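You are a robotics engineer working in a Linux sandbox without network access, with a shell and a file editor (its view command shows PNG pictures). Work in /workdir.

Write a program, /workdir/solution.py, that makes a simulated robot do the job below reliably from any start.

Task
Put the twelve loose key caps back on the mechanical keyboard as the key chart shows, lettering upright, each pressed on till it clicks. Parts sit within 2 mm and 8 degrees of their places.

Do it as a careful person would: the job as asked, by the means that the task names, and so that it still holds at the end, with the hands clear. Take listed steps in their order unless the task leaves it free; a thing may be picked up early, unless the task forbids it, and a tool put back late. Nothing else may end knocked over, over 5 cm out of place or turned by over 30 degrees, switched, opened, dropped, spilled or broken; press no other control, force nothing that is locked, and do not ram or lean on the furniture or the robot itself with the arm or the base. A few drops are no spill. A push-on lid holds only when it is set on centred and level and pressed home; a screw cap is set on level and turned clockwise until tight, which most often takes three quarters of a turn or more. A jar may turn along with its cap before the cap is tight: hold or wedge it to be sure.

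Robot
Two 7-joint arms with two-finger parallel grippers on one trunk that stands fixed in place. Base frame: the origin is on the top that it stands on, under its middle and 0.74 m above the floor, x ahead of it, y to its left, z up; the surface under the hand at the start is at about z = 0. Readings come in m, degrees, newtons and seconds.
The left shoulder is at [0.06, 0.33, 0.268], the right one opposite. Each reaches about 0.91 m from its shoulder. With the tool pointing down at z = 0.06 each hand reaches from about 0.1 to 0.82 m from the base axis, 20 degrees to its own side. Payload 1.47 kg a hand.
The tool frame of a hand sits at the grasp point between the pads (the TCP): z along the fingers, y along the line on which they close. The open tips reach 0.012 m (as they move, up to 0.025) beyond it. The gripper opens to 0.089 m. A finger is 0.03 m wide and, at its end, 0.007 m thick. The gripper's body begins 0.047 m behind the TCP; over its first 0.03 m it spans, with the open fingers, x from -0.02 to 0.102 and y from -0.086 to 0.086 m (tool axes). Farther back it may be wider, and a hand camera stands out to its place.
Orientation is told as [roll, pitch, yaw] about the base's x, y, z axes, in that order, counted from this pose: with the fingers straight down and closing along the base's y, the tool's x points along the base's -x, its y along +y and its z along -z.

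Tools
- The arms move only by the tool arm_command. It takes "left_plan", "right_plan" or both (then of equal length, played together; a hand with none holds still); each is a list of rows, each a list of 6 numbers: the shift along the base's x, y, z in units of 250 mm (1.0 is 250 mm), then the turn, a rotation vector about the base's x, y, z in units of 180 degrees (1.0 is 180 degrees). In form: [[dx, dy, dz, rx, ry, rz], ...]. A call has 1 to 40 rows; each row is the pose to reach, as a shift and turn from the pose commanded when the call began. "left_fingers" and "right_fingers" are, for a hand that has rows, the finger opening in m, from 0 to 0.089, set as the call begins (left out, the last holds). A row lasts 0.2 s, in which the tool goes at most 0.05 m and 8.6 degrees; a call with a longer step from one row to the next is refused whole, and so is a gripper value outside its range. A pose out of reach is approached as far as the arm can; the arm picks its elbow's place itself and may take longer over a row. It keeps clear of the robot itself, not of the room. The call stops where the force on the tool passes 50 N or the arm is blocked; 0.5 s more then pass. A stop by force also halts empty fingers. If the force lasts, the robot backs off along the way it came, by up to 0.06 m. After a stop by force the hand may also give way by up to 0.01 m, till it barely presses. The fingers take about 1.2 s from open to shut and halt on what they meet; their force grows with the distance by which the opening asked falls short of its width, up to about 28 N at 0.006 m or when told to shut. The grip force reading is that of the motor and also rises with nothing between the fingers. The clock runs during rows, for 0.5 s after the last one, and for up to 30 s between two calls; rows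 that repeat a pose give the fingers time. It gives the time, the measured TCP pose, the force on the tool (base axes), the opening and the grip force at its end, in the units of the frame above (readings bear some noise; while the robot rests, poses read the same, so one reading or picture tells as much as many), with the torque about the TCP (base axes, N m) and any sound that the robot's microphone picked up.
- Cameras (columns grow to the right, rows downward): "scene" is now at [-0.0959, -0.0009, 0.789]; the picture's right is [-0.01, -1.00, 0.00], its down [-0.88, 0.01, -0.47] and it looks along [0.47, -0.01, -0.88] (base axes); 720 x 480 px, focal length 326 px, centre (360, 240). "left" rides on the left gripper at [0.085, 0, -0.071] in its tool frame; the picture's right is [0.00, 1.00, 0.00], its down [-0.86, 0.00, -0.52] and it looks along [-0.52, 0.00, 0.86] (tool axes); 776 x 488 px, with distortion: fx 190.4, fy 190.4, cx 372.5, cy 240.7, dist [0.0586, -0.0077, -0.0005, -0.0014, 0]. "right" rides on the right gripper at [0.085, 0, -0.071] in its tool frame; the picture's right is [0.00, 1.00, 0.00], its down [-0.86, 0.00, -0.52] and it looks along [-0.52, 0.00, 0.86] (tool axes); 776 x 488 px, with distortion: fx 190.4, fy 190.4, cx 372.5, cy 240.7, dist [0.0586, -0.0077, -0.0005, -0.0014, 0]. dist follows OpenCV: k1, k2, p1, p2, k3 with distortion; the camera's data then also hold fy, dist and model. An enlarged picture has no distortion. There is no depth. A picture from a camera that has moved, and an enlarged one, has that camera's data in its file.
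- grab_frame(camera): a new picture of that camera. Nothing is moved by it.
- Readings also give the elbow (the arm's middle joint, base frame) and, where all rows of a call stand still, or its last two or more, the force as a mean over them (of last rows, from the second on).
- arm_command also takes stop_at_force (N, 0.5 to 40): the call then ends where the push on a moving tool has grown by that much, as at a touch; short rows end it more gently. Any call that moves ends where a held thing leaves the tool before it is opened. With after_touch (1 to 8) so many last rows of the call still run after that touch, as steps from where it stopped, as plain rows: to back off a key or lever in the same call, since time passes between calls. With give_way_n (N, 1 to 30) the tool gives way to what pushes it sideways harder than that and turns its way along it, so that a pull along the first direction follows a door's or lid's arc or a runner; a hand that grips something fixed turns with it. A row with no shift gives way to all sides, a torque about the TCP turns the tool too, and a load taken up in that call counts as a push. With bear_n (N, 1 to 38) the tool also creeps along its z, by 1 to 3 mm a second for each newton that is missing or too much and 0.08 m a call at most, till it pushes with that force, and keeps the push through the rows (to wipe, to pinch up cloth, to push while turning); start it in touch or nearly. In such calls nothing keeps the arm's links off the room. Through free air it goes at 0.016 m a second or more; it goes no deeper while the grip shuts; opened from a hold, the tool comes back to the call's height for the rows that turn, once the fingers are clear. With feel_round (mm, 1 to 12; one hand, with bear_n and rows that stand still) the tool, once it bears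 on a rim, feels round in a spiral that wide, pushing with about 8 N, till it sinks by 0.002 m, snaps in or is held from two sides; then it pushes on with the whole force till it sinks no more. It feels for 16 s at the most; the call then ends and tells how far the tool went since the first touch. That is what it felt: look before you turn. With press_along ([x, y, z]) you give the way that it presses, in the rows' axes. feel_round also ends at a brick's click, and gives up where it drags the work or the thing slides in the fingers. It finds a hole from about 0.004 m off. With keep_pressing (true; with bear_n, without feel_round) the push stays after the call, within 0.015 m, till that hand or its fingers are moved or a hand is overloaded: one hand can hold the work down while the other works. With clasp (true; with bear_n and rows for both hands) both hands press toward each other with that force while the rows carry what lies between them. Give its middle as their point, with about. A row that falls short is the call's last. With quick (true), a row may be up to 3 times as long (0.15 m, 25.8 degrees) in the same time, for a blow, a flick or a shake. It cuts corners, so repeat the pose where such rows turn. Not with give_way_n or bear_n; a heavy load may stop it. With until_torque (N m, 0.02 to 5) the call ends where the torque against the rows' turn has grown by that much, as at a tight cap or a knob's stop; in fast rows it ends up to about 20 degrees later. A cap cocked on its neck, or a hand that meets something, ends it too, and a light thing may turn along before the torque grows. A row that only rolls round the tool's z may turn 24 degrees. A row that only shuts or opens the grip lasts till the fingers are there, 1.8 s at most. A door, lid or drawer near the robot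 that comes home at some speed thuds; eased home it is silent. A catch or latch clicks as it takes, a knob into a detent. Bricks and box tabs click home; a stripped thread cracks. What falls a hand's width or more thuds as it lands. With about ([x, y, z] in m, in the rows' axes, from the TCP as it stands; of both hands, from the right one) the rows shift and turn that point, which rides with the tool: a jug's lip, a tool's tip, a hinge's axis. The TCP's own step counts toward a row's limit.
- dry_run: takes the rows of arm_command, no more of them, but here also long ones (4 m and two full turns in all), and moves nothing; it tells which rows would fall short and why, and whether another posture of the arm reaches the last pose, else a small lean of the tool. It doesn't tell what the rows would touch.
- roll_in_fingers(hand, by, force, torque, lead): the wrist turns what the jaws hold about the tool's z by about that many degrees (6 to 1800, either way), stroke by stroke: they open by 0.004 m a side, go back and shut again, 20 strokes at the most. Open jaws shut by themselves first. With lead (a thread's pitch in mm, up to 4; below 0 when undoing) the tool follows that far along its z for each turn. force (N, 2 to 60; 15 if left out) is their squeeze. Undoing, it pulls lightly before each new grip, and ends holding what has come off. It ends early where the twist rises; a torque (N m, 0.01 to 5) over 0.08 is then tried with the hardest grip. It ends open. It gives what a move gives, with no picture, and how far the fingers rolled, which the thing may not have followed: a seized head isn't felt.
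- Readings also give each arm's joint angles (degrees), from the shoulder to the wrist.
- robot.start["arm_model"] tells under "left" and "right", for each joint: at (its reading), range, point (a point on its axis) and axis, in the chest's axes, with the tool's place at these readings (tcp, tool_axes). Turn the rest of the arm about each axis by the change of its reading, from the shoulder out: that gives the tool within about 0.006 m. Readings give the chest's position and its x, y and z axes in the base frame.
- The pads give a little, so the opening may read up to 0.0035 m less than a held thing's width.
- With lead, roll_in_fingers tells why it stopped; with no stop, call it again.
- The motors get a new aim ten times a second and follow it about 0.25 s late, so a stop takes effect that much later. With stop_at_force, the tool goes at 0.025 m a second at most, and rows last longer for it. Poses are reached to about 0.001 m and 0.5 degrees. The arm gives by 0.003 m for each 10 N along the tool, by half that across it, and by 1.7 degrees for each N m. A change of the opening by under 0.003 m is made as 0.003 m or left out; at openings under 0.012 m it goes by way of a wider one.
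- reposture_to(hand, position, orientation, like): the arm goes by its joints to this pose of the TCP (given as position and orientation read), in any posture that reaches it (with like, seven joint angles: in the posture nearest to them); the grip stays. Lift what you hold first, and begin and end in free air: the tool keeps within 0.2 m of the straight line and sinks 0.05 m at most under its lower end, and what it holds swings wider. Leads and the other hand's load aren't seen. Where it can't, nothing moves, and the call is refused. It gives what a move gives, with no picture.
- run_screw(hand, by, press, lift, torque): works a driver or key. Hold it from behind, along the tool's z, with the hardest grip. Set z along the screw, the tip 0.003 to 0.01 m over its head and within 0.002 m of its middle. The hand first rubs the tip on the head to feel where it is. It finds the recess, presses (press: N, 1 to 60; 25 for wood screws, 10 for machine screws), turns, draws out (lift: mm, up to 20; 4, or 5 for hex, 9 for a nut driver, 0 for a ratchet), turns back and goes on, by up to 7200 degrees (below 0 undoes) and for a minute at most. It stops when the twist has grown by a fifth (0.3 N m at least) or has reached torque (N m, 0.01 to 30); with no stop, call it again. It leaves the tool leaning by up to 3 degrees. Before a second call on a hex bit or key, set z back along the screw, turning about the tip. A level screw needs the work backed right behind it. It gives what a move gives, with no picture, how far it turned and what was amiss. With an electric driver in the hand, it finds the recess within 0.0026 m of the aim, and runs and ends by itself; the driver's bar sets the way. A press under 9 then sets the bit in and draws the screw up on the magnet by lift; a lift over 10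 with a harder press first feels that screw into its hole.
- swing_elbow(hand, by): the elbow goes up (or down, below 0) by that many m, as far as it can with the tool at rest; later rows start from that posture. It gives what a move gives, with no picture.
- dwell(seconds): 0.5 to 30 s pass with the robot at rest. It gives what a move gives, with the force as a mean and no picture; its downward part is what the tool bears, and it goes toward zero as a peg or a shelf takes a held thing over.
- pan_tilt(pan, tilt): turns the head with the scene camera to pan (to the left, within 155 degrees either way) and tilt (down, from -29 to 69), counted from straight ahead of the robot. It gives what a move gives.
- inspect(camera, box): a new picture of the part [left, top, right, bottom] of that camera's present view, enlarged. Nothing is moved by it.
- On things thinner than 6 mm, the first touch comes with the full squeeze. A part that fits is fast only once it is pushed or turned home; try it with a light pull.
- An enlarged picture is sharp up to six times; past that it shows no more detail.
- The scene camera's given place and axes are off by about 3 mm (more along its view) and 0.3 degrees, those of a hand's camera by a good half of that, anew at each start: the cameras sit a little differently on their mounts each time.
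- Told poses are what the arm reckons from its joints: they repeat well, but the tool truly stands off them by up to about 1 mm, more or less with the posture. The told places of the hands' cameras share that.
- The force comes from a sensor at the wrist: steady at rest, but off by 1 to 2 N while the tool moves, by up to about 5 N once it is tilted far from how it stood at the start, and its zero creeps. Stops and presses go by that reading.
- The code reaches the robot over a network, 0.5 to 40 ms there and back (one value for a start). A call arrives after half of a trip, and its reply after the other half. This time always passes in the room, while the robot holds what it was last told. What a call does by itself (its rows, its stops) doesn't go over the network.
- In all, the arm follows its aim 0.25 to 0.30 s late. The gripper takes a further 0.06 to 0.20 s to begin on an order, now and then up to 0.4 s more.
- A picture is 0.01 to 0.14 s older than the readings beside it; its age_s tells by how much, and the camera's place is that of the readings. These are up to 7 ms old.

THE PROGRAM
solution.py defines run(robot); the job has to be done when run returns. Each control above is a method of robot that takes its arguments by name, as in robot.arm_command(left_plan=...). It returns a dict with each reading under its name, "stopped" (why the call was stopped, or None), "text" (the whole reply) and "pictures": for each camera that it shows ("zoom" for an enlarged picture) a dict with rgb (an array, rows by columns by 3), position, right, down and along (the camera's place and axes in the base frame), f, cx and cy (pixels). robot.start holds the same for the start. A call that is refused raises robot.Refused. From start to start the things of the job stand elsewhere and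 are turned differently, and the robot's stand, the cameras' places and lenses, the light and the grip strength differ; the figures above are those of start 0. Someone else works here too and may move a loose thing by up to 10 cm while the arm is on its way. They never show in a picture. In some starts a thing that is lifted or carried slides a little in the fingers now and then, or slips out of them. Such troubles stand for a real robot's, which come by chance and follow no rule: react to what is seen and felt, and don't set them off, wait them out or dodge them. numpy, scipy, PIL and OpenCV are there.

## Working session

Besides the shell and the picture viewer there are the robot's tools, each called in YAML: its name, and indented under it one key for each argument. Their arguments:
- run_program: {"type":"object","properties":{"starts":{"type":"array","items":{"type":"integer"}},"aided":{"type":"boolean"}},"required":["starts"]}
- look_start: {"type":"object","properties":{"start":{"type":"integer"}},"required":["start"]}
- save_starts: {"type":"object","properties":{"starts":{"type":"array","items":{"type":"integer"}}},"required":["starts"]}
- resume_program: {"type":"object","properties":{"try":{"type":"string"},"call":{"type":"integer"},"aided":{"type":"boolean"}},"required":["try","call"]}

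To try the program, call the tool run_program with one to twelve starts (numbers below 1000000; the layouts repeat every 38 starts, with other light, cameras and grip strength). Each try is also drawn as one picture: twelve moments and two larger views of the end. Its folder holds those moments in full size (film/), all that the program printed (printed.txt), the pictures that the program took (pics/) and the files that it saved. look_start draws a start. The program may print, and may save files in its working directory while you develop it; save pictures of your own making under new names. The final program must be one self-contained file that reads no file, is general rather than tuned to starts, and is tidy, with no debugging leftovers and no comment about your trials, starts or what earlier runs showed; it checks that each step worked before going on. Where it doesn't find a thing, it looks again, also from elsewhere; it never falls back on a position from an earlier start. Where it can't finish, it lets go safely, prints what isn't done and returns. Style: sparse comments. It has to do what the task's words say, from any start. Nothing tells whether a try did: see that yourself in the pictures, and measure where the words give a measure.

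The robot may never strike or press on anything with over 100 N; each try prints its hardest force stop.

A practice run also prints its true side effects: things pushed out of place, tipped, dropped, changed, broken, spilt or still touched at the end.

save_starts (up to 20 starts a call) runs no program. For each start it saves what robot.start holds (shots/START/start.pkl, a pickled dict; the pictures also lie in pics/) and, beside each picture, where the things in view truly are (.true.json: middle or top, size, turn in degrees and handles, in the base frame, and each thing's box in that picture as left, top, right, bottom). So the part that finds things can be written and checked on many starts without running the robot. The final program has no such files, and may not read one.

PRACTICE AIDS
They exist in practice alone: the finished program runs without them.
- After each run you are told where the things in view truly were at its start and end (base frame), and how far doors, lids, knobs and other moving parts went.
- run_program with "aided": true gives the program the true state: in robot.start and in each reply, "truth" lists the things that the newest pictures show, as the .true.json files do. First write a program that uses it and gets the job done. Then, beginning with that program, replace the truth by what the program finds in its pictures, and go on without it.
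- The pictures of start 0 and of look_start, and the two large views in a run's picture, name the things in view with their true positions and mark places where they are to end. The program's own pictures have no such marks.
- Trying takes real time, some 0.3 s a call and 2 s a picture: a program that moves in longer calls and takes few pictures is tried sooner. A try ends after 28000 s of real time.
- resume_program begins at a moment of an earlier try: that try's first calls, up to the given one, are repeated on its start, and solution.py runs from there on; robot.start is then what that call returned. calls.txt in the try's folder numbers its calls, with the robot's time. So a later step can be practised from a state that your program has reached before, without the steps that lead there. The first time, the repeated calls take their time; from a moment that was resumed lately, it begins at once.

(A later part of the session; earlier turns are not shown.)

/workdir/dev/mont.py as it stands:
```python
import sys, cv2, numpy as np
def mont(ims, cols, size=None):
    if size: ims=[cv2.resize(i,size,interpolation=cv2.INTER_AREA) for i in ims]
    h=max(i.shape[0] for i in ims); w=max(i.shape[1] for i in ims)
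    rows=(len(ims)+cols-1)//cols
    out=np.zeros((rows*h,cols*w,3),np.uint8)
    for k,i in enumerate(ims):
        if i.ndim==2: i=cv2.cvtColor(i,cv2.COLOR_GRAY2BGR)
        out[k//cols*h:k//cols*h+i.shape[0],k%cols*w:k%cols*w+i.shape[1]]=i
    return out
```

run_program:
  starts: [296,297,298,299,300,301,302]

```text
start 296: the program ran to its end; ended at 741 s after 674 calls; force stops 0; side effects: none; picture: runs/073_start296/film.png
truly, at the start (base frame, m): key cap middle [0.345, -0.1, 0.006], turned -174.0 degrees; key cap middle [0.283, -0.155, 0.006], turned 29.0 degrees; key cap middle [0.245, -0.67, 0.006], turned -162.0 degrees; key cap middle [0.187, -0.667, 0.006], turned 112.0 degrees; key cap middle [0.153, -0.337, 0.006], turned 140.0 degrees; key cap middle [0.318, 0.021, 0.006], turned 150.0 degrees; key cap middle [0.161, -0.586, 0.006], turned -81.0 degrees; key cap middle [0.098, -0.249, 0.006], turned 74.0 degrees; key cap middle [0.162, -0.071, 0.006], turned 94.0 degrees; key cap middle [0.459, -0.112, 0.006], turned 26.0 degrees; key cap middle [0.401, -0.665, 0.006], turned 154.0 degrees; key cap middle [0.391, -0.604, 0.006], turned 172.0 degrees; colour ink cartridge middle [0.321, 0.299, 0.11], turned -90.0 degrees; black ink cartridge middle [0.321, 0.326, 0.11], turned -90.0 degrees; clogged print head middle [0.316, 0.31, 0.095], turned -90.0 degrees
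truly, at the end (base frame, m): key cap middle [0.335, -0.274, 0.03], turned -90.0 degrees; key cap middle [0.335, -0.293, 0.03], turned -90.0 degrees; key cap middle [0.335, -0.312, 0.03], turned -90.0 degrees; key cap middle [0.335, -0.331, 0.03], turned -90.0 degrees; key cap middle [0.335, -0.359, 0.03], turned -90.0 degrees; key cap middle [0.335, -0.378, 0.03], turned -90.0 degrees; key cap middle [0.335, -0.397, 0.03], turned -89.0 degrees; key cap middle [0.335, -0.416, 0.03], turned -90.0 degrees; key cap middle [0.335, -0.445, 0.03], turned -90.0 degrees; key cap middle [0.335, -0.464, 0.03], turned -90.0 degrees; key cap middle [0.335, -0.483, 0.03], turned -90.0 degrees; key cap middle [0.335, -0.502, 0.03], turned -90.0 degrees
the left hand does not reach
All twelve caps are on.

start 297: the program ran to its end; ended at 562 s after 523 calls; force stops 0; side effects: none; picture: runs/073_start297/film.png
truly, at the start (base frame, m): key cap middle [0.235, -0.029, 0.006], turned 11.0 degrees; key cap middle [0.279, -0.033, 0.006], turned 4.0 degrees; key cap middle [0.135, -0.66, 0.006], turned 27.0 degrees; key cap middle [0.291, -0.665, 0.006], turned 82.0 degrees; key cap middle [0.103, -0.469, 0.006], turned 81.0 degrees; key cap middle [0.385, -0.022, 0.006], turned -149.0 degrees; key cap middle [0.179, -0.561, 0.006], turned -104.0 degrees; key cap middle [0.136, -0.175, 0.006], turned 107.0 degrees; key cap middle [0.113, -0.057, 0.006], turned 32.0 degrees; key cap middle [0.388, -0.172, 0.006], turned -6.0 degrees; key cap middle [0.335, -0.562, 0.006], turned 120.0 degrees; key cap middle [0.28, -0.569, 0.006], turned 18.0 degrees; key chart middle [0.556, -0.257, 0.089], turned -81.0 degrees; mechanical keyboard middle [0.28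, -0.3, 0.018], turned -90.0 degrees
truly, at the end (base frame, m): key cap middle [0.335, -0.174, 0.03], turned -90.0 degrees; key cap middle [0.335, -0.193, 0.03], turned -90.0 degrees; key cap middle [0.335, -0.212, 0.03], turned -90.0 degrees; key cap middle [0.335, -0.231, 0.03], turned -90.0 degrees; key cap middle [0.335, -0.259, 0.03], turned -90.0 degrees; key cap middle [0.335, -0.279, 0.03], turned -90.0 degrees; key cap middle [0.335, -0.298, 0.03], turned -90.0 degrees; key cap middle [0.335, -0.317, 0.03], turned -91.0 degrees; key cap middle [0.335, -0.345, 0.03], turned -91.0 degrees; key cap middle [0.335, -0.364, 0.03], turned -90.0 degrees; key cap middle [0.335, -0.383, 0.03], turned -90.0 degrees; key cap middle [0.335, -0.402, 0.03], turned -90.0 degrees
All twelve caps are on.

start 298: the program ran to its end; ended at 601 s after 535 calls; force stops 0; side effects: none; picture: runs/073_start298/film.png
truly, at the start (base frame, m): key cap middle [0.235, 0.286, 0.006], turned 137.0 degrees; key cap middle [0.302, 0.235, 0.006], turned 76.0 degrees; key cap middle [0.244, -0.336, 0.006], turned -102.0 degrees; key cap middle [0.187, -0.278, 0.006], turned -153.0 degrees; key cap middle [0.047, -0.206, 0.006], turned -171.0 degrees; key cap middle [0.376, 0.304, 0.006], turned -9.0 degrees; key cap middle [0.193, -0.238, 0.006], turned -7.0 degrees; key cap middle [0.068, 0.039, 0.006], turned -42.0 degrees; key cap middle [0.178, 0.309, 0.006], turned 81.0 degrees; key cap middle [0.253, 0.232, 0.006], turned 150.0 degrees; key cap middle [0.244, -0.225, 0.006], turned 142.0 degrees; key cap middle [0.344, 0.001, 0.006], turned 19.0 degrees; key chart middle [0.478, -0.05, 0.089], turned -82.0 degrees; mechanical keyboard middle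 [0.23, 0.0, 0.018], turned -90.0 degrees
truly, at the end (base frame, m): key cap middle [0.285, 0.126, 0.03], turned -90.0 degrees; key cap middle [0.285, 0.107, 0.03], turned -90.0 degrees; key cap middle [0.285, 0.088, 0.03], turned -90.0 degrees; key cap middle [0.285, 0.069, 0.03], turned -90.0 degrees; key cap middle [0.285, 0.041, 0.03], turned -90.0 degrees; key cap middle [0.285, 0.022, 0.03], turned -90.0 degrees; key cap middle [0.285, 0.003, 0.03], turned -90.0 degrees; key cap middle [0.285, -0.016, 0.03], turned -90.0 degrees; key cap middle [0.285, -0.045, 0.03], turned -90.0 degrees; key cap middle [0.285, -0.064, 0.03], turned -90.0 degrees; key cap middle [0.285, -0.083, 0.03], turned -90.0 degrees; key cap middle [0.285, -0.102, 0.03], turned -90.0 degrees
All twelve caps are on.

start 299: the program ran to its end; ended at 635 s after 602 calls; force stops 0; side effects: none; picture: runs/073_start299/film.png
truly, at the start (base frame, m): key cap middle [0.303, 0.304, 0.006], turned -70.0 degrees; key cap middle [0.231, 0.324, 0.006], turned -149.0 degrees; key cap middle [0.244, -0.367, 0.006], turned 84.0 degrees; key cap middle [0.238, -0.229, 0.006], turned -57.0 degrees; key cap middle [0.068, 0.075, 0.006], turned 107.0 degrees; key cap middle [0.232, 0.468, 0.006], turned -76.0 degrees; key cap middle [0.103, -0.054, 0.006], turned 139.0 degrees; key cap middle [0.007, 0.099, 0.006], turned 46.0 degrees; key cap middle [0.358, 0.11, 0.006], turned 161.0 degrees; key cap middle [0.341, -0.249, 0.006], turned -131.0 degrees; key cap middle [0.359, 0.028, 0.006], turned -72.0 degrees; key chart middle [0.482, 0.069, 0.089], turned -90.0 degrees; mechanical keyboard middle [0.23, 0.05, 0.018], turned -90.0 degrees
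truly, at the end (base frame, m): key cap middle [0.285, 0.177, 0.03], turned -90.0 degrees; key cap middle [0.285, 0.158, 0.03], turned -90.0 degrees; key cap middle [0.285, 0.139, 0.03], turned -90.0 degrees; key cap middle [0.285, 0.12, 0.03], turned -90.0 degrees; key cap middle [0.285, 0.091, 0.03], turned -90.0 degrees; key cap middle [0.285, 0.072, 0.03], turned -90.0 degrees; key cap middle [0.285, 0.053, 0.03], turned -90.0 degrees; key cap middle [0.285, 0.034, 0.03], turned -90.0 degrees; key cap middle [0.285, 0.005, 0.03], turned -90.0 degrees; key cap middle [0.285, -0.014, 0.03], turned -90.0 degrees; key cap middle [0.285, -0.033, 0.03], turned -90.0 degrees; key cap middle [0.285, -0.052, 0.03], turned -90.0 degrees
a cap slipped out of the fingers
the left hand cannot go on from there
All twelve caps are on.

start 300: the program ran to its end; ended at 660 s after 573 calls; force stops 0; side effects: none; picture: runs/073_start300/film.png
truly, at the start (base frame, m): key cap middle [0.158, 0.17, 0.006], turned 42.0 degrees; key cap middle [0.087, 0.076, 0.006], turned 1.0 degrees; key cap middle [0.187, -0.448, 0.006], turned -89.0 degrees; key cap middle [0.222, -0.486, 0.006], turned 3.0 degrees; key cap middle [0.048, -0.402, 0.006], turned -92.0 degrees; key cap middle [0.304, 0.166, 0.006], turned 64.0 degrees; key cap middle [0.269, -0.417, 0.006], turned -20.0 degrees; key cap middle [0.092, -0.071, 0.006], turned 29.0 degrees; key cap middle [0.245, 0.114, 0.006], turned 90.0 degrees; key cap middle [0.331, 0.055, 0.006], turned 145.0 degrees; key cap middle [0.313, -0.507, 0.006], turned -120.0 degrees; key cap middle [0.351, -0.23, 0.006], turned 130.0 degrees; key chart middle [0.474, -0.165, 0.089], turned -89.0 degrees; mechanical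 keyboard middle [0.23, -0.15, 0.018], turned -90.0 degrees
truly, at the end (base frame, m): key cap middle [0.285, -0.024, 0.03], turned -90.0 degrees; key cap middle [0.285, -0.043, 0.03], turned -90.0 degrees; key cap middle [0.285, -0.062, 0.03], turned -90.0 degrees; key cap middle [0.285, -0.081, 0.03], turned -90.0 degrees; key cap middle [0.285, -0.11, 0.03], turned -90.0 degrees; key cap middle [0.285, -0.129, 0.03], turned -90.0 degrees; key cap middle [0.285, -0.148, 0.03], turned -90.0 degrees; key cap middle [0.285, -0.167, 0.03], turned -90.0 degrees; key cap middle [0.285, -0.195, 0.03], turned -91.0 degrees; key cap middle [0.285, -0.215, 0.03], turned -90.0 degrees; key cap middle [0.285, -0.234, 0.03], turned -90.0 degrees; key cap middle [0.285, -0.253, 0.03], turned -90.0 degrees
All twelve caps are on.

start 301: the program ran to its end; ended at 706 s after 634 calls; force stops 0; side effects: none; picture: runs/073_start301/film.png
truly, at the start (base frame, m): key cap middle [0.392, -0.112, 0.006], turned 32.0 degrees; key cap middle [0.125, -0.107, 0.006], turned 33.0 degrees; key cap middle [0.145, -0.718, 0.006], turned 55.0 degrees; key cap middle [0.22, -0.701, 0.006], turned 97.0 degrees; key cap middle [0.041, -0.404, 0.006], turned -14.0 degrees; key cap middle [0.388, -0.059, 0.006], turned 39.0 degrees; key cap middle [0.164, -0.471, 0.006], turned -168.0 degrees; key cap middle [0.088, -0.236, 0.006], turned -104.0 degrees; key cap middle [0.251, -0.071, 0.006], turned 147.0 degrees; key cap middle [0.382, -0.336, 0.006], turned -151.0 degrees; key cap middle [0.251, -0.591, 0.006], turned -25.0 degrees; key cap middle [0.422, -0.475, 0.006], turned 3.0 degrees; key chart middle [0.556, -0.298, 0.089], turned -84.0 degrees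; mechanical keyboard middle [0.28, -0.3, 0.018], turned -90.0 degrees
truly, at the end (base frame, m): key cap middle [0.335, -0.173, 0.03], turned -90.0 degrees; key cap middle [0.335, -0.192, 0.03], turned -90.0 degrees; key cap middle [0.335, -0.211, 0.03], turned -90.0 degrees; key cap middle [0.335, -0.23, 0.03], turned -90.0 degrees; key cap middle [0.335, -0.259, 0.03], turned -90.0 degrees; key cap middle [0.335, -0.278, 0.03], turned -90.0 degrees; key cap middle [0.335, -0.297, 0.03], turned -90.0 degrees; key cap middle [0.335, -0.316, 0.03], turned -90.0 degrees; key cap middle [0.335, -0.344, 0.03], turned -90.0 degrees; key cap middle [0.335, -0.363, 0.03], turned -90.0 degrees; key cap middle [0.335, -0.382, 0.03], turned -90.0 degrees; key cap middle [0.335, -0.402, 0.03], turned -90.0 degrees
All twelve caps are on.

start 302: the program ran to its end; ended at 676 s after 598 calls; force stops 0; side effects: none; picture: runs/073_start302/film.png
truly, at the start (base frame, m): key cap middle [0.105, 0.234, 0.006], turned -43.0 degrees; key cap middle [0.263, 0.16, 0.006], turned -114.0 degrees; key cap middle [0.196, -0.436, 0.006], turned -67.0 degrees; key cap middle [0.296, -0.448, 0.006], turned 111.0 degrees; key cap middle [0.086, -0.207, 0.006], turned -66.0 degrees; key cap middle [0.244, 0.2, 0.006], turned -160.0 degrees; key cap middle [0.236, -0.385, 0.006], turned -7.0 degrees; key cap middle [0.083, -0.119, 0.006], turned 64.0 degrees; key cap middle [0.095, 0.18, 0.006], turned 68.0 degrees; key cap middle [0.27, 0.069, 0.006], turned -148.0 degrees; key cap middle [0.353, -0.489, 0.006], turned -31.0 degrees; key cap middle [0.376, -0.311, 0.006], turned -138.0 degrees; key chart middle [0.468, -0.044, 0.089], turned -99.0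 degrees; mechanical keyboard middle [0.23, -0.15, 0.018], turned -90.0 degrees
truly, at the end (base frame, m): key cap middle [0.285, -0.024, 0.03], turned -90.0 degrees; key cap middle [0.285, -0.043, 0.03], turned -90.0 degrees; key cap middle [0.285, -0.063, 0.03], turned -90.0 degrees; key cap middle [0.285, -0.082, 0.03], turned -90.0 degrees; key cap middle [0.285, -0.11, 0.03], turned -90.0 degrees; key cap middle [0.285, -0.129, 0.03], turned -90.0 degrees; key cap middle [0.285, -0.148, 0.03], turned -90.0 degrees; key cap middle [0.285, -0.167, 0.03], turned -90.0 degrees; key cap middle [0.284, -0.196, 0.03], turned -90.0 degrees; key cap middle [0.284, -0.215, 0.03], turned -90.0 degrees; key cap middle [0.284, -0.234, 0.03], turned -90.0 degrees; key cap middle [0.284, -0.253, 0.03], turned -90.0 degrees
All twelve caps are on.
```

run_program:
  starts: [303,304,305,306,307,308,309]

```text
start 303: the program ran to its end; ended at 676 s after 625 calls; force stops 0; side effects: none; picture: runs/074_start303/film.png
truly, at the start (base frame, m): key cap middle [0.28, 0.0, 0.006], turned 3.0 degrees; key cap middle [0.205, -0.046, 0.006], turned -111.0 degrees; key cap middle [0.395, -0.522, 0.006], turned 29.0 degrees; key cap middle [0.1, -0.648, 0.006], turned -26.0 degrees; key cap middle [0.207, -0.662, 0.006], turned -65.0 degrees; key cap middle [0.329, -0.051, 0.006], turned -124.0 degrees; key cap middle [0.277, -0.524, 0.006], turned -72.0 degrees; key cap middle [0.109, -0.18, 0.006], turned 114.0 degrees; key cap middle [0.074, -0.076, 0.006], turned 132.0 degrees; key cap middle [0.232, -0.086, 0.006], turned -168.0 degrees; key cap middle [0.351, -0.704, 0.006], turned 121.0 degrees; key cap middle [0.272, -0.679, 0.006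], turned -24.0 degrees; key chart middle [0.54, -0.261, 0.089], turned -71.0 degrees; mechanical keyboard middle [0.28, -0.3, 0.018], turned -90.0 degrees
truly, at the end (base frame, m): key cap middle [0.335, -0.174, 0.03], turned -90.0 degrees; key cap middle [0.334, -0.193, 0.03], turned -90.0 degrees; key cap middle [0.334, -0.212, 0.03], turned -90.0 degrees; key cap middle [0.334, -0.231, 0.03], turned -91.0 degrees; key cap middle [0.334, -0.26, 0.03], turned -90.0 degrees; key cap middle [0.334, -0.279, 0.03], turned -90.0 degrees; key cap middle [0.334, -0.298, 0.03], turned -90.0 degrees; key cap middle [0.334, -0.317, 0.03], turned -90.0 degrees; key cap middle [0.334, -0.345, 0.03], turned -90.0 degrees; key cap middle [0.334, -0.364, 0.03], turned -90.0 degrees; key cap middle [0.334, -0.384, 0.03], turned -90.0 degrees; key cap middle [0.334, -0.403, 0.03], turned -90.0 degrees
a cap slipped out of the fingers
a cap is not where it was
a cap slipped out of the fingers
All twelve caps are on.

start 304: the program ran to its end; ended at 761 s after 669 calls; force stops 0; side effects: none; picture: runs/074_start304/film.png
truly, at the start (base frame, m): key cap middle [0.181, 0.348, 0.006], turned -142.0 degrees; key cap middle [0.151, 0.257, 0.006], turned -92.0 degrees; key cap middle [0.126, -0.268, 0.006], turned 178.0 degrees; key cap middle [0.033, -0.155, 0.006], turned -111.0 degrees; key cap middle [0.052, -0.219, 0.006], turned 22.0 degrees; key cap middle [0.29, 0.37, 0.006], turned 106.0 degrees; key cap middle [0.124, -0.208, 0.006], turned 115.0 degrees; key cap middle [0.002, 0.161, 0.006], turned -6.0 degrees; key cap middle [-0.054, 0.267, 0.006], turned -69.0 degrees; key cap middle [0.224, 0.314, 0.006], turned 15.0 degrees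; key cap middle [0.284, -0.261, 0.006], turned 7.0 degrees; key cap middle [0.287, 0.03, 0.006], turned -62.0 degrees; key chart middle [0.432, 0.037, 0.089], turned -95.0 degrees; mechanical keyboard middle [0.18, 0.05, 0.018], turned -90.0 degrees
truly, at the end (base frame, m): key cap middle [0.235, 0.176, 0.03], turned -90.0 degrees; key cap middle [0.235, 0.157, 0.03], turned -90.0 degrees; key cap middle [0.235, 0.138, 0.03], turned -90.0 degrees; key cap middle [0.235, 0.119, 0.03], turned -90.0 degrees; key cap middle [0.235, 0.09, 0.03], turned -90.0 degrees; key cap middle [0.235, 0.071, 0.03], turned -90.0 degrees; key cap middle [0.235, 0.052, 0.03], turned -90.0 degrees; key cap middle [0.235, 0.033, 0.03], turned -90.0 degrees; key cap middle [0.234, 0.005, 0.03], turned -90.0 degrees; key cap middle [0.234, -0.014, 0.03], turned -90.0 degrees; key cap middle [0.234, -0.033, 0.03], turned -90.0 degrees; key cap middle [0.234, -0.052, 0.03], turned -90.0 degrees
the right hand does not reach
the right hand does not reach
All twelve caps are on.

start 305: the program ran to its end; ended at 694 s after 622 calls; force stops 1, the hardest at 50 N; side effects: none; picture: runs/074_start305/film.png
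truly, at the start (base frame, m): key cap middle [0.161, 0.273, 0.006], turned 32.0 degrees; key cap middle [0.121, 0.103, 0.006], turned -97.0 degrees; key cap middle [0.187, -0.397, 0.006], turned 76.0 degrees; key cap middle [0.226, -0.409, 0.006], turned -118.0 degrees; key cap middle [0.026, -0.172, 0.006], turned 105.0 degrees; key cap middle [0.315, 0.193, 0.006], turned 31.0 degrees; key cap middle [0.192, -0.256, 0.006], turned -97.0 degrees; key cap middle [0.032, 0.174, 0.006], turned -102.0 degrees; key cap middle [0.132, 0.187, 0.006], turned 95.0 degrees; key cap middle [0.244, 0.251, 0.006], turned -67.0 degrees; key cap middle [0.276, -0.452, 0.006], turned 67.0 degrees; key cap middle [0.242, -0.312, 0.006], turned -74.0 degrees; key chart middle [0.43, -0.108, 0.089], turned -85.0 degrees; mechanical keyboard middle [0.23, -0.05, 0.018], turned -90.0 degrees
truly, at the end (base frame, m): key cap middle [0.285, 0.076, 0.03], turned -90.0 degrees; key cap middle [0.285, 0.057, 0.03], turned -90.0 degrees; key cap middle [0.285, 0.038, 0.03], turned -90.0 degrees; key cap middle [0.285, 0.019, 0.03], turned -90.0 degrees; key cap middle [0.285, -0.01, 0.03], turned -90.0 degrees; key cap middle [0.285, -0.029, 0.03], turned -90.0 degrees; key cap middle [0.285, -0.048, 0.03], turned -90.0 degrees; key cap middle [0.285, -0.067, 0.03], turned -90.0 degrees; key cap middle [0.285, -0.096, 0.03], turned -90.0 degrees; key cap middle [0.285, -0.115, 0.03], turned -90.0 degrees; key cap middle [0.285, -0.134, 0.03], turned -90.0 degrees; key cap middle [0.285, -0.153, 0.03], turned -90.0 degrees
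stopped in row 1 (right hand): the force on the tool passed its limit at 50 N (the readings are from after the stop); the commanded pose is now the measured one
All twelve caps are on.

start 306: the program ran to its end; ended at 680 s after 593 calls; force stops 0; side effects: none; picture: runs/074_start306/film.png
truly, at the start (base frame, m): key cap middle [0.191, 0.412, 0.006], turned 140.0 degrees; key cap middle [0.33, 0.19, 0.006], turned -114.0 degrees; key cap middle [0.35, -0.295, 0.006], turned -33.0 degrees; key cap middle [0.116, -0.171, 0.006], turned 14.0 degrees; key cap middle [-0.014, -0.183, 0.006], turned -168.0 degrees; key cap middle [0.222, 0.25, 0.006], turned 154.0 degrees; key cap middle [0.162, -0.27, 0.006], turned 128.0 degrees; key cap middle [0.0, 0.249, 0.006], turned 50.0 degrees; key cap middle [0.289, 0.314, 0.006], turned -72.0 degrees; key cap middle [0.432, 0.174, 0.006], turned -106.0 degrees; key cap middle [0.224, -0.408, 0.006], turned -49.0 degrees; key cap middle [0.368, -0.119, 0.006], turned 20.0 degrees; key chart middle [0.496, -0.075, 0.089], turned -89.0 degrees; mechanical keyboard middle [0.23, 0.0, 0.018], turned -90.0 degrees; colour ink cartridge middle [0.271, 0.699, 0.11], turned -90.0 degrees
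truly, at the end (base frame, m): key cap middle [0.285, 0.126, 0.03], turned -90.0 degrees; key cap middle [0.285, 0.107, 0.03], turned -90.0 degrees; key cap middle [0.285, 0.088, 0.03], turned -90.0 degrees; key cap middle [0.285, 0.069, 0.03], turned -91.0 degrees; key cap middle [0.285, 0.04, 0.03], turned -90.0 degrees; key cap middle [0.285, 0.021, 0.03], turned -90.0 degrees; key cap middle [0.285, 0.002, 0.03], turned -90.0 degrees; key cap middle [0.285, -0.017, 0.03], turned -90.0 degrees; key cap middle [0.285, -0.045, 0.03], turned -90.0 degrees; key cap middle [0.285, -0.065, 0.03], turned -90.0 degrees; key cap middle [0.285, -0.084, 0.03], turned -90.0 degrees; key cap middle [0.285, -0.103, 0.03], turned -90.0 degrees
no cap is between the fingers
All twelve caps are on.

start 307: the program ran to its end; ended at 636 s after 587 calls; force stops 0; side effects: none; picture: runs/074_start307/film.png
truly, at the start (base frame, m): key cap middle [0.216, -0.11, 0.006], turned -48.0 degrees; key cap middle [0.218, -0.19, 0.006], turned -115.0 degrees; key cap middle [0.264, -0.699, 0.006], turned -2.0 degrees; key cap middle [0.032, -0.588, 0.006], turned -88.0 degrees; key cap middle [0.235, -0.64, 0.006], turned -39.0 degrees; key cap middle [0.402, -0.086, 0.006], turned -104.0 degrees; key cap middle [0.302, -0.638, 0.006], turned -110.0 degrees; key cap middle [0.129, -0.454, 0.006], turned -159.0 degrees; key cap middle [0.025, -0.186, 0.006], turned -25.0 degrees; key cap middle [0.406, -0.285, 0.006], turned -88.0 degrees; key cap middle [0.312, -0.744, 0.006], turned -103.0 degrees; key cap middle [0.381, -0.589, 0.006], turned 153.0 degrees; colour ink cartridge middle [0.321, 0.299, 0.11], turned -90.0 degrees; key chart middle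 [0.549, -0.4, 0.089], turned -82.0 degrees
truly, at the end (base frame, m): key cap middle [0.335, -0.274, 0.03], turned -90.0 degrees; key cap middle [0.335, -0.293, 0.03], turned -90.0 degrees; key cap middle [0.335, -0.312, 0.03], turned -90.0 degrees; key cap middle [0.335, -0.331, 0.03], turned -90.0 degrees; key cap middle [0.335, -0.36, 0.03], turned -90.0 degrees; key cap middle [0.335, -0.379, 0.03], turned -90.0 degrees; key cap middle [0.335, -0.398, 0.03], turned -90.0 degrees; key cap middle [0.335, -0.417, 0.03], turned -90.0 degrees; key cap middle [0.335, -0.445, 0.03], turned -90.0 degrees; key cap middle [0.335, -0.464, 0.03], turned -90.0 degrees; key cap middle [0.335, -0.483, 0.03], turned -90.0 degrees; key cap middle [0.335, -0.502, 0.03], turned -90.0 degrees
a cap slipped out of the fingers
All twelve caps are on.

start 308: the program ran to its end; ended at 528 s after 488 calls; force stops 0; side effects: none; picture: runs/074_start308/film.png
truly, at the start (base frame, m): key cap middle [0.218, -0.088, 0.006], turned -46.0 degrees; key cap middle [0.144, -0.135, 0.006], turned -176.0 degrees; key cap middle [0.168, -0.605, 0.006], turned -28.0 degrees; key cap middle [0.24, -0.554, 0.006], turned -28.0 degrees; key cap middle [0.179, -0.456, 0.006], turned 151.0 degrees; key cap middle [0.461, 0.016, 0.006], turned 134.0 degrees; key cap middle [0.191, -0.565, 0.006], turned -99.0 degrees; key cap middle [0.101, -0.128, 0.006], turned -3.0 degrees; key cap middle [0.348, -0.063, 0.006], turned -92.0 degrees; key cap middle [0.315, -0.631, 0.006], turned -174.0 degrees; key cap middle [0.336, -0.567, 0.006], turned 42.0 degrees; key chart middle [0.499, -0.247, 0.089], turned -101.0 degrees
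truly, at the end (base frame, m): key cap middle [0.335, -0.174, 0.03], turned -90.0 degrees; key cap middle [0.335, -0.193, 0.03], turned -90.0 degrees; key cap middle [0.335, -0.212, 0.03], turned -90.0 degrees; key cap middle [0.335, -0.231, 0.03], turned -90.0 degrees; key cap middle [0.335, -0.26, 0.03], turned -90.0 degrees; key cap middle [0.335, -0.279, 0.03], turned -90.0 degrees; key cap middle [0.335, -0.298, 0.03], turned -90.0 degrees; key cap middle [0.335, -0.317, 0.03], turned -90.0 degrees; key cap middle [0.335, -0.345, 0.03], turned -90.0 degrees; key cap middle [0.335, -0.364, 0.03], turned -90.0 degrees; key cap middle [0.335, -0.383, 0.03], turned -90.0 degrees; key cap middle [0.335, -0.402, 0.03], turned -90.0 degrees
All twelve caps are on.

start 309: the program ran to its end; ended at 833 s after 699 calls; force stops 0; side effects: none; picture: runs/074_start309/film.png
truly, at the start (base frame, m): key cap middle [0.235, 0.353, 0.006], turned -172.0 degrees; key cap middle [0.168, 0.29, 0.006], turned 165.0 degrees; key cap middle [0.263, -0.256, 0.006], turned -90.0 degrees; key cap middle [0.02, -0.227, 0.006], turned 100.0 degrees; key cap middle [0.031, -0.087, 0.006], turned -98.0 degrees; key cap middle [0.403, 0.301, 0.006], turned 43.0 degrees; key cap middle [0.322, -0.04, 0.006], turned -109.0 degrees; key cap middle [-0.009, 0.245, 0.006], turned 7.0 degrees; key cap middle [0.04, 0.255, 0.006], turned 96.0 degrees; key cap middle [0.329, 0.157, 0.006], turned 169.0 degrees; key cap middle [0.143, -0.282, 0.006], turned -145.0 degrees; key cap middle [0.28, -0.115, 0.006], turned -141.0 degrees; key chart middle [0.44, 0.043, 0.089], turned -88.0 degrees; mechanical keyboard middle [0.18, 0.05, 0.018], turned -90.0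 degrees
truly, at the end (base frame, m): key cap middle [0.235, 0.176, 0.03], turned -90.0 degrees; key cap middle [0.235, 0.157, 0.03], turned -90.0 degrees; key cap middle [0.235, 0.138, 0.03], turned -90.0 degrees; key cap middle [0.235, 0.119, 0.03], turned -90.0 degrees; key cap middle [0.235, 0.091, 0.03], turned -90.0 degrees; key cap middle [0.235, 0.072, 0.03], turned -90.0 degrees; key cap middle [0.235, 0.053, 0.03], turned -90.0 degrees; key cap middle [0.235, 0.034, 0.03], turned -90.0 degrees; key cap middle [0.235, 0.005, 0.03], turned -90.0 degrees; key cap middle [0.235, -0.014, 0.03], turned -90.0 degrees; key cap middle [0.235, -0.033, 0.03], turned -90.0 degrees; key cap middle [0.235, -0.052, 0.03], turned -90.0 degrees
no cap is between the fingers
the right hand cannot go on from there
the left hand cannot go on from there
All twelve caps are on.
```

```bash
cd /workdir; d=runs/074_start305; ls $d | head; grep -n -i "stop\|50 N" $d/calls.txt | grep -v "stop_at_force" | head; wc -l $d/calls.txt; head -5 $d/calls.txt; cat dev/at.py | head -60
```

```text
calls.txt
film
film.png
pics
printed.txt
solution.py
622 runs/074_start305/calls.txt
1 1.2 s pan_tilt
2 1.2 s grab_frame
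3 3.0 s arm_command
4 4.5 s arm_command
5 4.5 s grab_frame
# pictures taken near a robot time: at.py run t0 t1
import sys,glob,re,cv2,os
sys.path.insert(0,'/workdir/dev')
from mont import mont
def pics(run):
    d=glob.glob(f'/workdir/runs/{run}')[0]
    calls=[l.split() for l in open(d+'/calls.txt') if l[0].isdigit()]
    calls=[c for c in calls if c[3] in ('inspect','grab_frame')]
    files=[f for f in sorted(glob.glob(d+'/pics/*.png'),key=lambda f:int(os.path.basename(f).split('_')[0])) if not os.path.basename(f).startswith('000')]
    return calls,files
if __name__=='__main__':
    ims=[]
    for a in sys.argv[1:]:
        run,t0,t1=a.split(':')
        calls,files=pics(run)
        k=len(files)-len(calls)
        for c,f in zip(calls,files[k:]):
            if float(t0)<=float(c[1])<=float(t1):
                print(c[:2],os.path.basename(f)); im=cv2.imread(f); cv2.putText(im,os.path.basename(f)[:-4],(5,20),0,.7,(0,255,255),2); ims.append(im)
    cv2.imwrite('/tmp/a.png',mont(ims,2 if len(ims)<=4 else 3,None if len(ims)<=4 else (582,366)))
```

```bash
cd /workdir && d=runs/074_start305; grep -n "grab_frame" $d/calls.txt | tr '\n' ';'; echo; cat dev/show.py | head -30; ls src | grep x; ls dev/x*.py; cat build.sh; sed -n 1,200p dev/build.py
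```

```text
2:2 1.2 s grab_frame;5:5 4.5 s grab_frame;10:10 12.1 s grab_frame;11:11 12.1 s grab_frame;12:12 12.2 s grab_frame;338:338 356.5 s grab_frame;339:339 356.5 s grab_frame;340:340 356.6 s grab_frame;
import cv2,sys,glob
sys.path.insert(0,'/workdir/dev')
from mont import mont
run=sys.argv[1]; ims=[]
for n in sys.argv[2:]:
    if ':' in n: run,n=n.split(':')
    f=glob.glob(f'/workdir/runs/{run}/pics/{int(n):03d}_*.png')[0]
    im=cv2.imread(f); cv2.putText(im,f.split('/')[-1][:-4],(5,20),0,.7,(0,255,255),2); ims.append(im)
cv2.imwrite('/tmp/a.png',mont(ims,2 if len(ims)<=4 else 3,None if len(ims)<=4 else (582,366)))
dev/x1.py
dev/x2.py
dev/x3.py
dev/x4.py
dev/x5.py
dev/x6.py
dev/x7.py
dev/x8.py
dev/xlib.py
python3 /workdir/dev/build.py "$@"
# build.py [exp=file] [resume=RUN:CALL] [final]
import sys,glob,re,pickle,zlib,base64,ast
a=dict(x.split('=') if '=' in x else (x,1) for x in sys.argv[1:])
s=''.join(open(p).read() for p in sorted(glob.glob('/workdir/src/p?_*.py')))
if 'final' in a:
    t=ast.parse(s); L=s.split('\n')
    for n in ast.walk(t):
        if isinstance(n,ast.Expr) and isinstance(n.value,ast.Call) and getattr(n.value.func,'id','')=='note':
            for i in range(n.lineno-1,n.end_lineno): L[i]=None
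    s='\n'.join(l for l in L if l is not None)
else:
    s=s.replace('print(trouble)','print("TROUBLE", str(trouble)[:80]); note("TROUBLE", trouble)')
    s+=open('/workdir/dev/harness.py').read()
    if 'exp' in a: s+='\n\n'+open('/workdir/dev/'+a['exp']).read()
    if 'resume' in a:
        run,call=a['resume'].split(':'); f=open(glob.glob(f'/workdir/runs/{run}/states.pkl')[0],'rb'); got=None
        try:
            while True:
                z=pickle.load(f)
                if pickle.loads(zlib.decompress(z))[0]==int(call): got=z
        except EOFError: pass
        s=s.replace('RESUME = None',f'RESUME = {base64.b64encode(got)!r}')
ast.parse(s); open('/workdir/solution.py','w').write(s); print(s.count('\n'),'lines')
```

```bash
cd /workdir && d=runs/074_start305; sed -n 300,342p $d/calls.txt | tr '\n' ';'; echo; python3 dev/at.py 074_start305:335:357
```

```text
300 312.9 s dry_run;301 312.9 s inspect;302 313.2 s inspect;303 314.4 s arm_command;304 315.9 s arm_command;305 316.9 s arm_command;306 317.8 s arm_command;307 318.8 s arm_command;308 320.9 s arm_command;309 320.9 s inspect;310 323.4 s arm_command;311 325.1 s reposture_to;312 325.1 s dry_run;313 326.1 s arm_command;314 329.8 s arm_command;315 330.8 s arm_command;316 332.5 s arm_command;317 334.1 s arm_command;318 336.3 s reposture_to;319 336.3 s dry_run;320 336.3 s inspect;321 336.6 s inspect;322 337.7 s arm_command;323 338.6 s arm_command;324 339.6 s arm_command;325 340.5 s arm_command;326 342.1 s arm_command;327 343.0 s arm_command;328 343.9 s arm_command;329 344.9 s arm_command;330 345.8 s arm_command;331 347.4 s arm_command;332 349.5 s arm_command;333 350.9 s arm_command;334 352.2 s arm_command;335 354.6 s reposture_to;336 356.2 s reposture_to;337 356.2 s inspect;338 356.5 s grab_frame;339 356.5 s grab_frame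;340 356.6 s grab_frame;341 359.1 s inspect;342 359.1 s inspect;
['320', '336.3'] 357_zoom.png
['321', '336.6'] 358_zoom.png
['337', '356.2'] 375_zoom.png
['338', '356.5'] 376_scene.png
['339', '356.5'] 377_left.png
['340', '356.6'] 378_right.png
```

View /tmp/a.png

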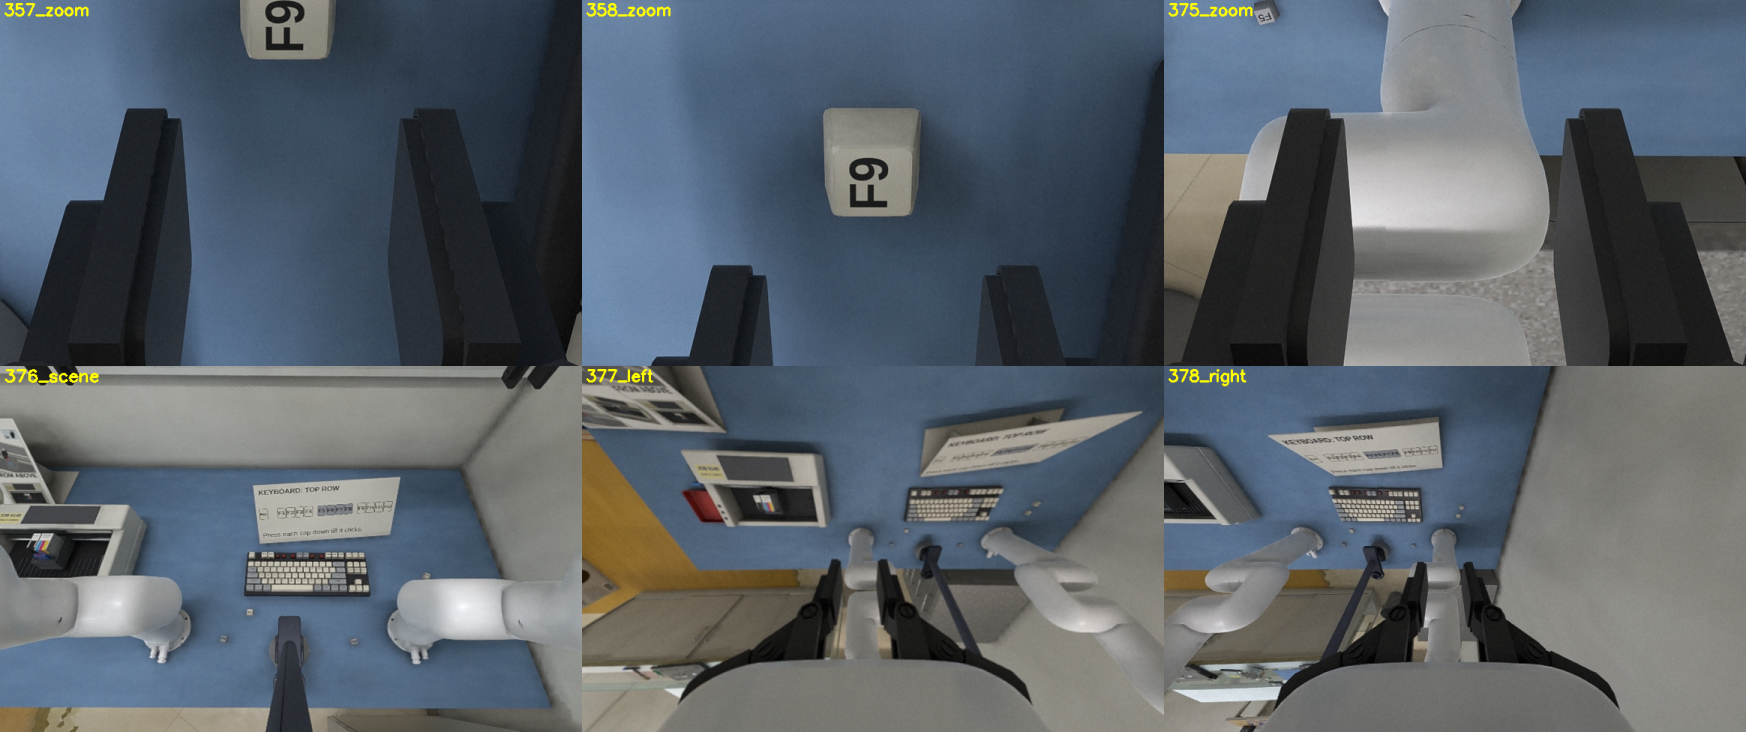

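```bash
cd /workdir && cat > solution.py <<'E'
def run(robot):
    print("\n".join(l for l in robot.start["text"].split("\n") if not l.startswith("left"))[:1500])
E
```

```text
(no output)
```

resume_program:
  try: "074_start305"
  call: 326

```text
start 305: the program ran to its end; ended at 342 s after 0 calls; force stops 0; side effects: none; picture: runs/075_start305/film.png
truly, at the start (base frame, m): key cap middle [0.161, 0.273, 0.006], turned 32.0 degrees; key cap middle [0.121, 0.103, 0.006], turned -97.0 degrees; key cap middle [0.187, -0.397, 0.006], turned 76.0 degrees; key cap middle [0.226, -0.409, 0.006], turned -118.0 degrees; key cap middle [0.026, -0.172, 0.006], turned 105.0 degrees; key cap middle [0.315, 0.193, 0.006], turned 31.0 degrees; key cap middle [0.192, -0.256, 0.006], turned -97.0 degrees; key cap middle [0.032, 0.174, 0.006], turned -102.0 degrees; key cap middle [0.132, 0.187, 0.006], turned 95.0 degrees; key cap middle [0.244, 0.251, 0.006], turned -67.0 degrees; key cap middle [0.276, -0.452, 0.006], turned 67.0 degrees; key cap middle [0.242, -0.312, 0.006], turned -74.0 degrees; key chart middle [0.43, -0.108, 0.089], turned -85.0 degrees; mechanical keyboard middle [0.23, -0.05, 0.018], turned -90.0 degrees
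truly, at the end (base frame, m): key cap middle [0.285, 0.076, 0.03], turned -90.0 degrees; key cap middle [0.285, 0.057, 0.03], turned -90.0 degrees; key cap middle [0.187, -0.397, 0.006], turned 76.0 degrees; key cap middle [0.226, -0.409, 0.006], turned -118.0 degrees; key cap middle [0.026, -0.172, 0.006], turned 105.0 degrees; key cap middle [0.285, -0.029, 0.03], turned -90.0 degrees; key cap middle [0.285, -0.048, 0.03], turned -90.0 degrees; key cap middle [0.032, 0.174, 0.006], turned -102.0 degrees; key cap middle [0.109, 0.11, 0.006], turned 90.0 degrees; key cap middle [0.285, -0.115, 0.03], turned -90.0 degrees; key cap middle [0.285, -0.134, 0.03], turned -90.0 degrees; key cap middle [0.285, -0.153, 0.03], turned -90.0 degrees; mechanical keyboard middle [0.23, -0.05, 0.018], turned -90.0 degrees; key chart middle [0.43, -0.108, 0.089], turned -85.0 degrees
t: 342.1
right_position: [0.1092, 0.1047, 0.0308]
right_orientation: [-0.4, 0.4, -90.0]
right_force: [-0.1, 1.1, 0.3]
right_ft_torque: [-0.16, 0.0, 0.01]
right_width: 0.0296
right_grasp_force: 0.0
right_joint angles: [82.1, 14.7, 1.3, 136.1, 0.3, 28.9, -6.9]
right_elbow: [0.076, -0.2059, 0.538]
right joints allow a turn about the tool's z of: [220.0, -210.0]
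chest position: [0.0, -0.0, 0.2681]
chest axes: [[1.0, 0.0, 0.0], [0.0, 1.0, 0.0], [0.0, 0.0, 1.0]]
head pan, tilt: [0.0, 62.0]
```

resume_program:
  try: "074_start305"
  call: 331

```text
start 305: the program ran to its end; ended at 347 s after 0 calls; force stops 1, the hardest at 50 N; side effects: none; picture: runs/076_start305/film.png
truly, at the start (base frame, m): key cap middle [0.161, 0.273, 0.006], turned 32.0 degrees; key cap middle [0.121, 0.103, 0.006], turned -97.0 degrees; key cap middle [0.187, -0.397, 0.006], turned 76.0 degrees; key cap middle [0.226, -0.409, 0.006], turned -118.0 degrees; key cap middle [0.026, -0.172, 0.006], turned 105.0 degrees; key cap middle [0.315, 0.193, 0.006], turned 31.0 degrees; key cap middle [0.192, -0.256, 0.006], turned -97.0 degrees; key cap middle [0.032, 0.174, 0.006], turned -102.0 degrees; key cap middle [0.132, 0.187, 0.006], turned 95.0 degrees; key cap middle [0.244, 0.251, 0.006], turned -67.0 degrees; key cap middle [0.276, -0.452, 0.006], turned 67.0 degrees; key cap middle [0.242, -0.312, 0.006], turned -74.0 degrees; key chart middle [0.43, -0.108, 0.089], turned -85.0 degrees; mechanical keyboard middle [0.23, -0.05, 0.018], turned -90.0 degrees
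truly, at the end (base frame, m): key cap middle [0.285, 0.076, 0.03], turned -90.0 degrees; key cap middle [0.285, 0.057, 0.03], turned -90.0 degrees; key cap middle [0.187, -0.397, 0.006], turned 76.0 degrees; key cap middle [0.226, -0.409, 0.006], turned -118.0 degrees; key cap middle [0.026, -0.172, 0.006], turned 105.0 degrees; key cap middle [0.285, -0.029, 0.03], turned -90.0 degrees; key cap middle [0.285, -0.048, 0.03], turned -90.0 degrees; key cap middle [0.032, 0.174, 0.006], turned -102.0 degrees; key cap middle [0.108, 0.11, 0.006], turned 91.0 degrees; key cap middle [0.285, -0.115, 0.03], turned -90.0 degrees; key cap middle [0.285, -0.134, 0.03], turned -90.0 degrees; key cap middle [0.285, -0.153, 0.03], turned -90.0 degrees; mechanical keyboard middle [0.23, -0.05, 0.018], turned -90.0 degrees; key chart middle [0.43, -0.108, 0.089], turned -85.0 degrees
t: 347.4
right_position: [0.1088, 0.1058, 0.0296]
right_orientation: [0.1, -0.1, -90.0]
right_force: [-0.1, 1.2, 0.2]
right_mean force: [-0.1, 1.05, 0.31]
right_ft_torque: [-0.19, 0.0, 0.0]
right_width: 0.0239
right_grasp_force: 0.0
right_joint angles: [82.6, 15.2, 0.9, 135.4, -0.7, 29.5, -5.9]
right_elbow: [0.0751, -0.203, 0.537]
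right joints allow a turn about the tool's z of: [210.0, -210.0]
chest position: [0.0, -0.0, 0.2681]
chest axes: [[1.0, 0.0, 0.0], [0.0, 1.0, 0.0], [0.0, 0.0, 1.0]]
head pan, tilt: [0.0, 62.0]
stops so far: 1, the hardest at 50 N
```

resume_program:
  try: "074_start305"
  call: 332

```text
start 305: the program ran to its end; ended at 350 s after 0 calls; force stops 0; side effects: none; picture: runs/077_start305/film.png
truly, at the start (base frame, m): key cap middle [0.161, 0.273, 0.006], turned 32.0 degrees; key cap middle [0.121, 0.103, 0.006], turned -97.0 degrees; key cap middle [0.187, -0.397, 0.006], turned 76.0 degrees; key cap middle [0.226, -0.409, 0.006], turned -118.0 degrees; key cap middle [0.026, -0.172, 0.006], turned 105.0 degrees; key cap middle [0.315, 0.193, 0.006], turned 31.0 degrees; key cap middle [0.192, -0.256, 0.006], turned -97.0 degrees; key cap middle [0.032, 0.174, 0.006], turned -102.0 degrees; key cap middle [0.132, 0.187, 0.006], turned 95.0 degrees; key cap middle [0.244, 0.251, 0.006], turned -67.0 degrees; key cap middle [0.276, -0.452, 0.006], turned 67.0 degrees; key cap middle [0.242, -0.312, 0.006], turned -74.0 degrees; key chart middle [0.43, -0.108, 0.089], turned -85.0 degrees; mechanical keyboard middle [0.23, -0.05, 0.018], turned -90.0 degrees
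truly, at the end (base frame, m): key cap middle [0.285, 0.076, 0.03], turned -90.0 degrees; key cap middle [0.285, 0.057, 0.03], turned -90.0 degrees; key cap middle [0.187, -0.397, 0.006], turned 76.0 degrees; key cap middle [0.226, -0.409, 0.006], turned -118.0 degrees; key cap middle [0.026, -0.172, 0.006], turned 105.0 degrees; key cap middle [0.285, -0.029, 0.03], turned -90.0 degrees; key cap middle [0.285, -0.048, 0.03], turned -90.0 degrees; key cap middle [0.032, 0.174, 0.006], turned -102.0 degrees; key cap middle [0.108, 0.11, 0.006], turned 91.0 degrees; key cap middle [0.285, -0.115, 0.03], turned -90.0 degrees; key cap middle [0.285, -0.134, 0.03], turned -90.0 degrees; key cap middle [0.285, -0.153, 0.03], turned -90.0 degrees; mechanical keyboard middle [0.23, -0.05, 0.018], turned -90.0 degrees; key chart middle [0.43, -0.108, 0.089], turned -85.0 degrees
t: 349.5
right_position: [0.109, 0.1059, 0.07]
right_orientation: [0.1, -0.1, -90.0]
right_force: [-0.1, 0.9, 0.2]
right_ft_torque: [-0.13, 0.01, -0.01]
right_width: 0.0239
right_grasp_force: 0.0
right_joint angles: [82.1, 9.3, 1.5, 134.8, -0.5, 36.0, -6.0]
right_elbow: [0.072, -0.2319, 0.549]
right joints allow a turn about the tool's z of: [190.0, -170.0]
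chest position: [0.0, -0.0, 0.2681]
chest axes: [[1.0, 0.0, 0.0], [0.0, 1.0, 0.0], [0.0, 0.0, 1.0]]
head pan, tilt: [0.0, 62.0]
stops so far: 1, the hardest at 50 N
```

resume_program:
  try: "074_start305"
  call: 329

```text
start 305: the program ran to its end; ended at 345 s after 0 calls; force stops 0; side effects: none; picture: runs/078_start305/film.png
truly, at the start (base frame, m): key cap middle [0.161, 0.273, 0.006], turned 32.0 degrees; key cap middle [0.121, 0.103, 0.006], turned -97.0 degrees; key cap middle [0.187, -0.397, 0.006], turned 76.0 degrees; key cap middle [0.226, -0.409, 0.006], turned -118.0 degrees; key cap middle [0.026, -0.172, 0.006], turned 105.0 degrees; key cap middle [0.315, 0.193, 0.006], turned 31.0 degrees; key cap middle [0.192, -0.256, 0.006], turned -97.0 degrees; key cap middle [0.032, 0.174, 0.006], turned -102.0 degrees; key cap middle [0.132, 0.187, 0.006], turned 95.0 degrees; key cap middle [0.244, 0.251, 0.006], turned -67.0 degrees; key cap middle [0.276, -0.452, 0.006], turned 67.0 degrees; key cap middle [0.242, -0.312, 0.006], turned -74.0 degrees; key chart middle [0.43, -0.108, 0.089], turned -85.0 degrees; mechanical keyboard middle [0.23, -0.05, 0.018], turned -90.0 degrees
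truly, at the end (base frame, m): key cap middle [0.285, 0.076, 0.03], turned -90.0 degrees; key cap middle [0.285, 0.057, 0.03], turned -90.0 degrees; key cap middle [0.187, -0.397, 0.006], turned 76.0 degrees; key cap middle [0.226, -0.409, 0.006], turned -118.0 degrees; key cap middle [0.026, -0.172, 0.006], turned 105.0 degrees; key cap middle [0.285, -0.029, 0.03], turned -90.0 degrees; key cap middle [0.285, -0.048, 0.03], turned -90.0 degrees; key cap middle [0.032, 0.174, 0.006], turned -102.0 degrees; key cap middle [0.109, 0.11, 0.006], turned 90.0 degrees; key cap middle [0.285, -0.115, 0.03], turned -90.0 degrees; key cap middle [0.285, -0.134, 0.03], turned -90.0 degrees; key cap middle [0.285, -0.153, 0.03], turned -90.0 degrees; mechanical keyboard middle [0.23, -0.05, 0.018], turned -90.0 degrees; key chart middle [0.43, -0.108, 0.089], turned -85.0 degrees
t: 344.9
right_position: [0.109, 0.1059, 0.0307]
right_orientation: [0.1, -0.1, -90.0]
right_force: [-0.3, 0.5, 0.2]
right_ft_torque: [-0.07, -0.04, 0.01]
right_width: 0.0296
right_grasp_force: 0.0
right_joint angles: [82.6, 15.0, 0.9, 135.4, -0.7, 29.7, -5.9]
right_elbow: [0.075, -0.2039, 0.537]
right joints allow a turn about the tool's z of: [210.0, -210.0]
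chest position: [0.0, -0.0, 0.2681]
chest axes: [[1.0, 0.0, 0.0], [0.0, 1.0, 0.0], [0.0, 0.0, 1.0]]
head pan, tilt: [0.0, 62.0]
```

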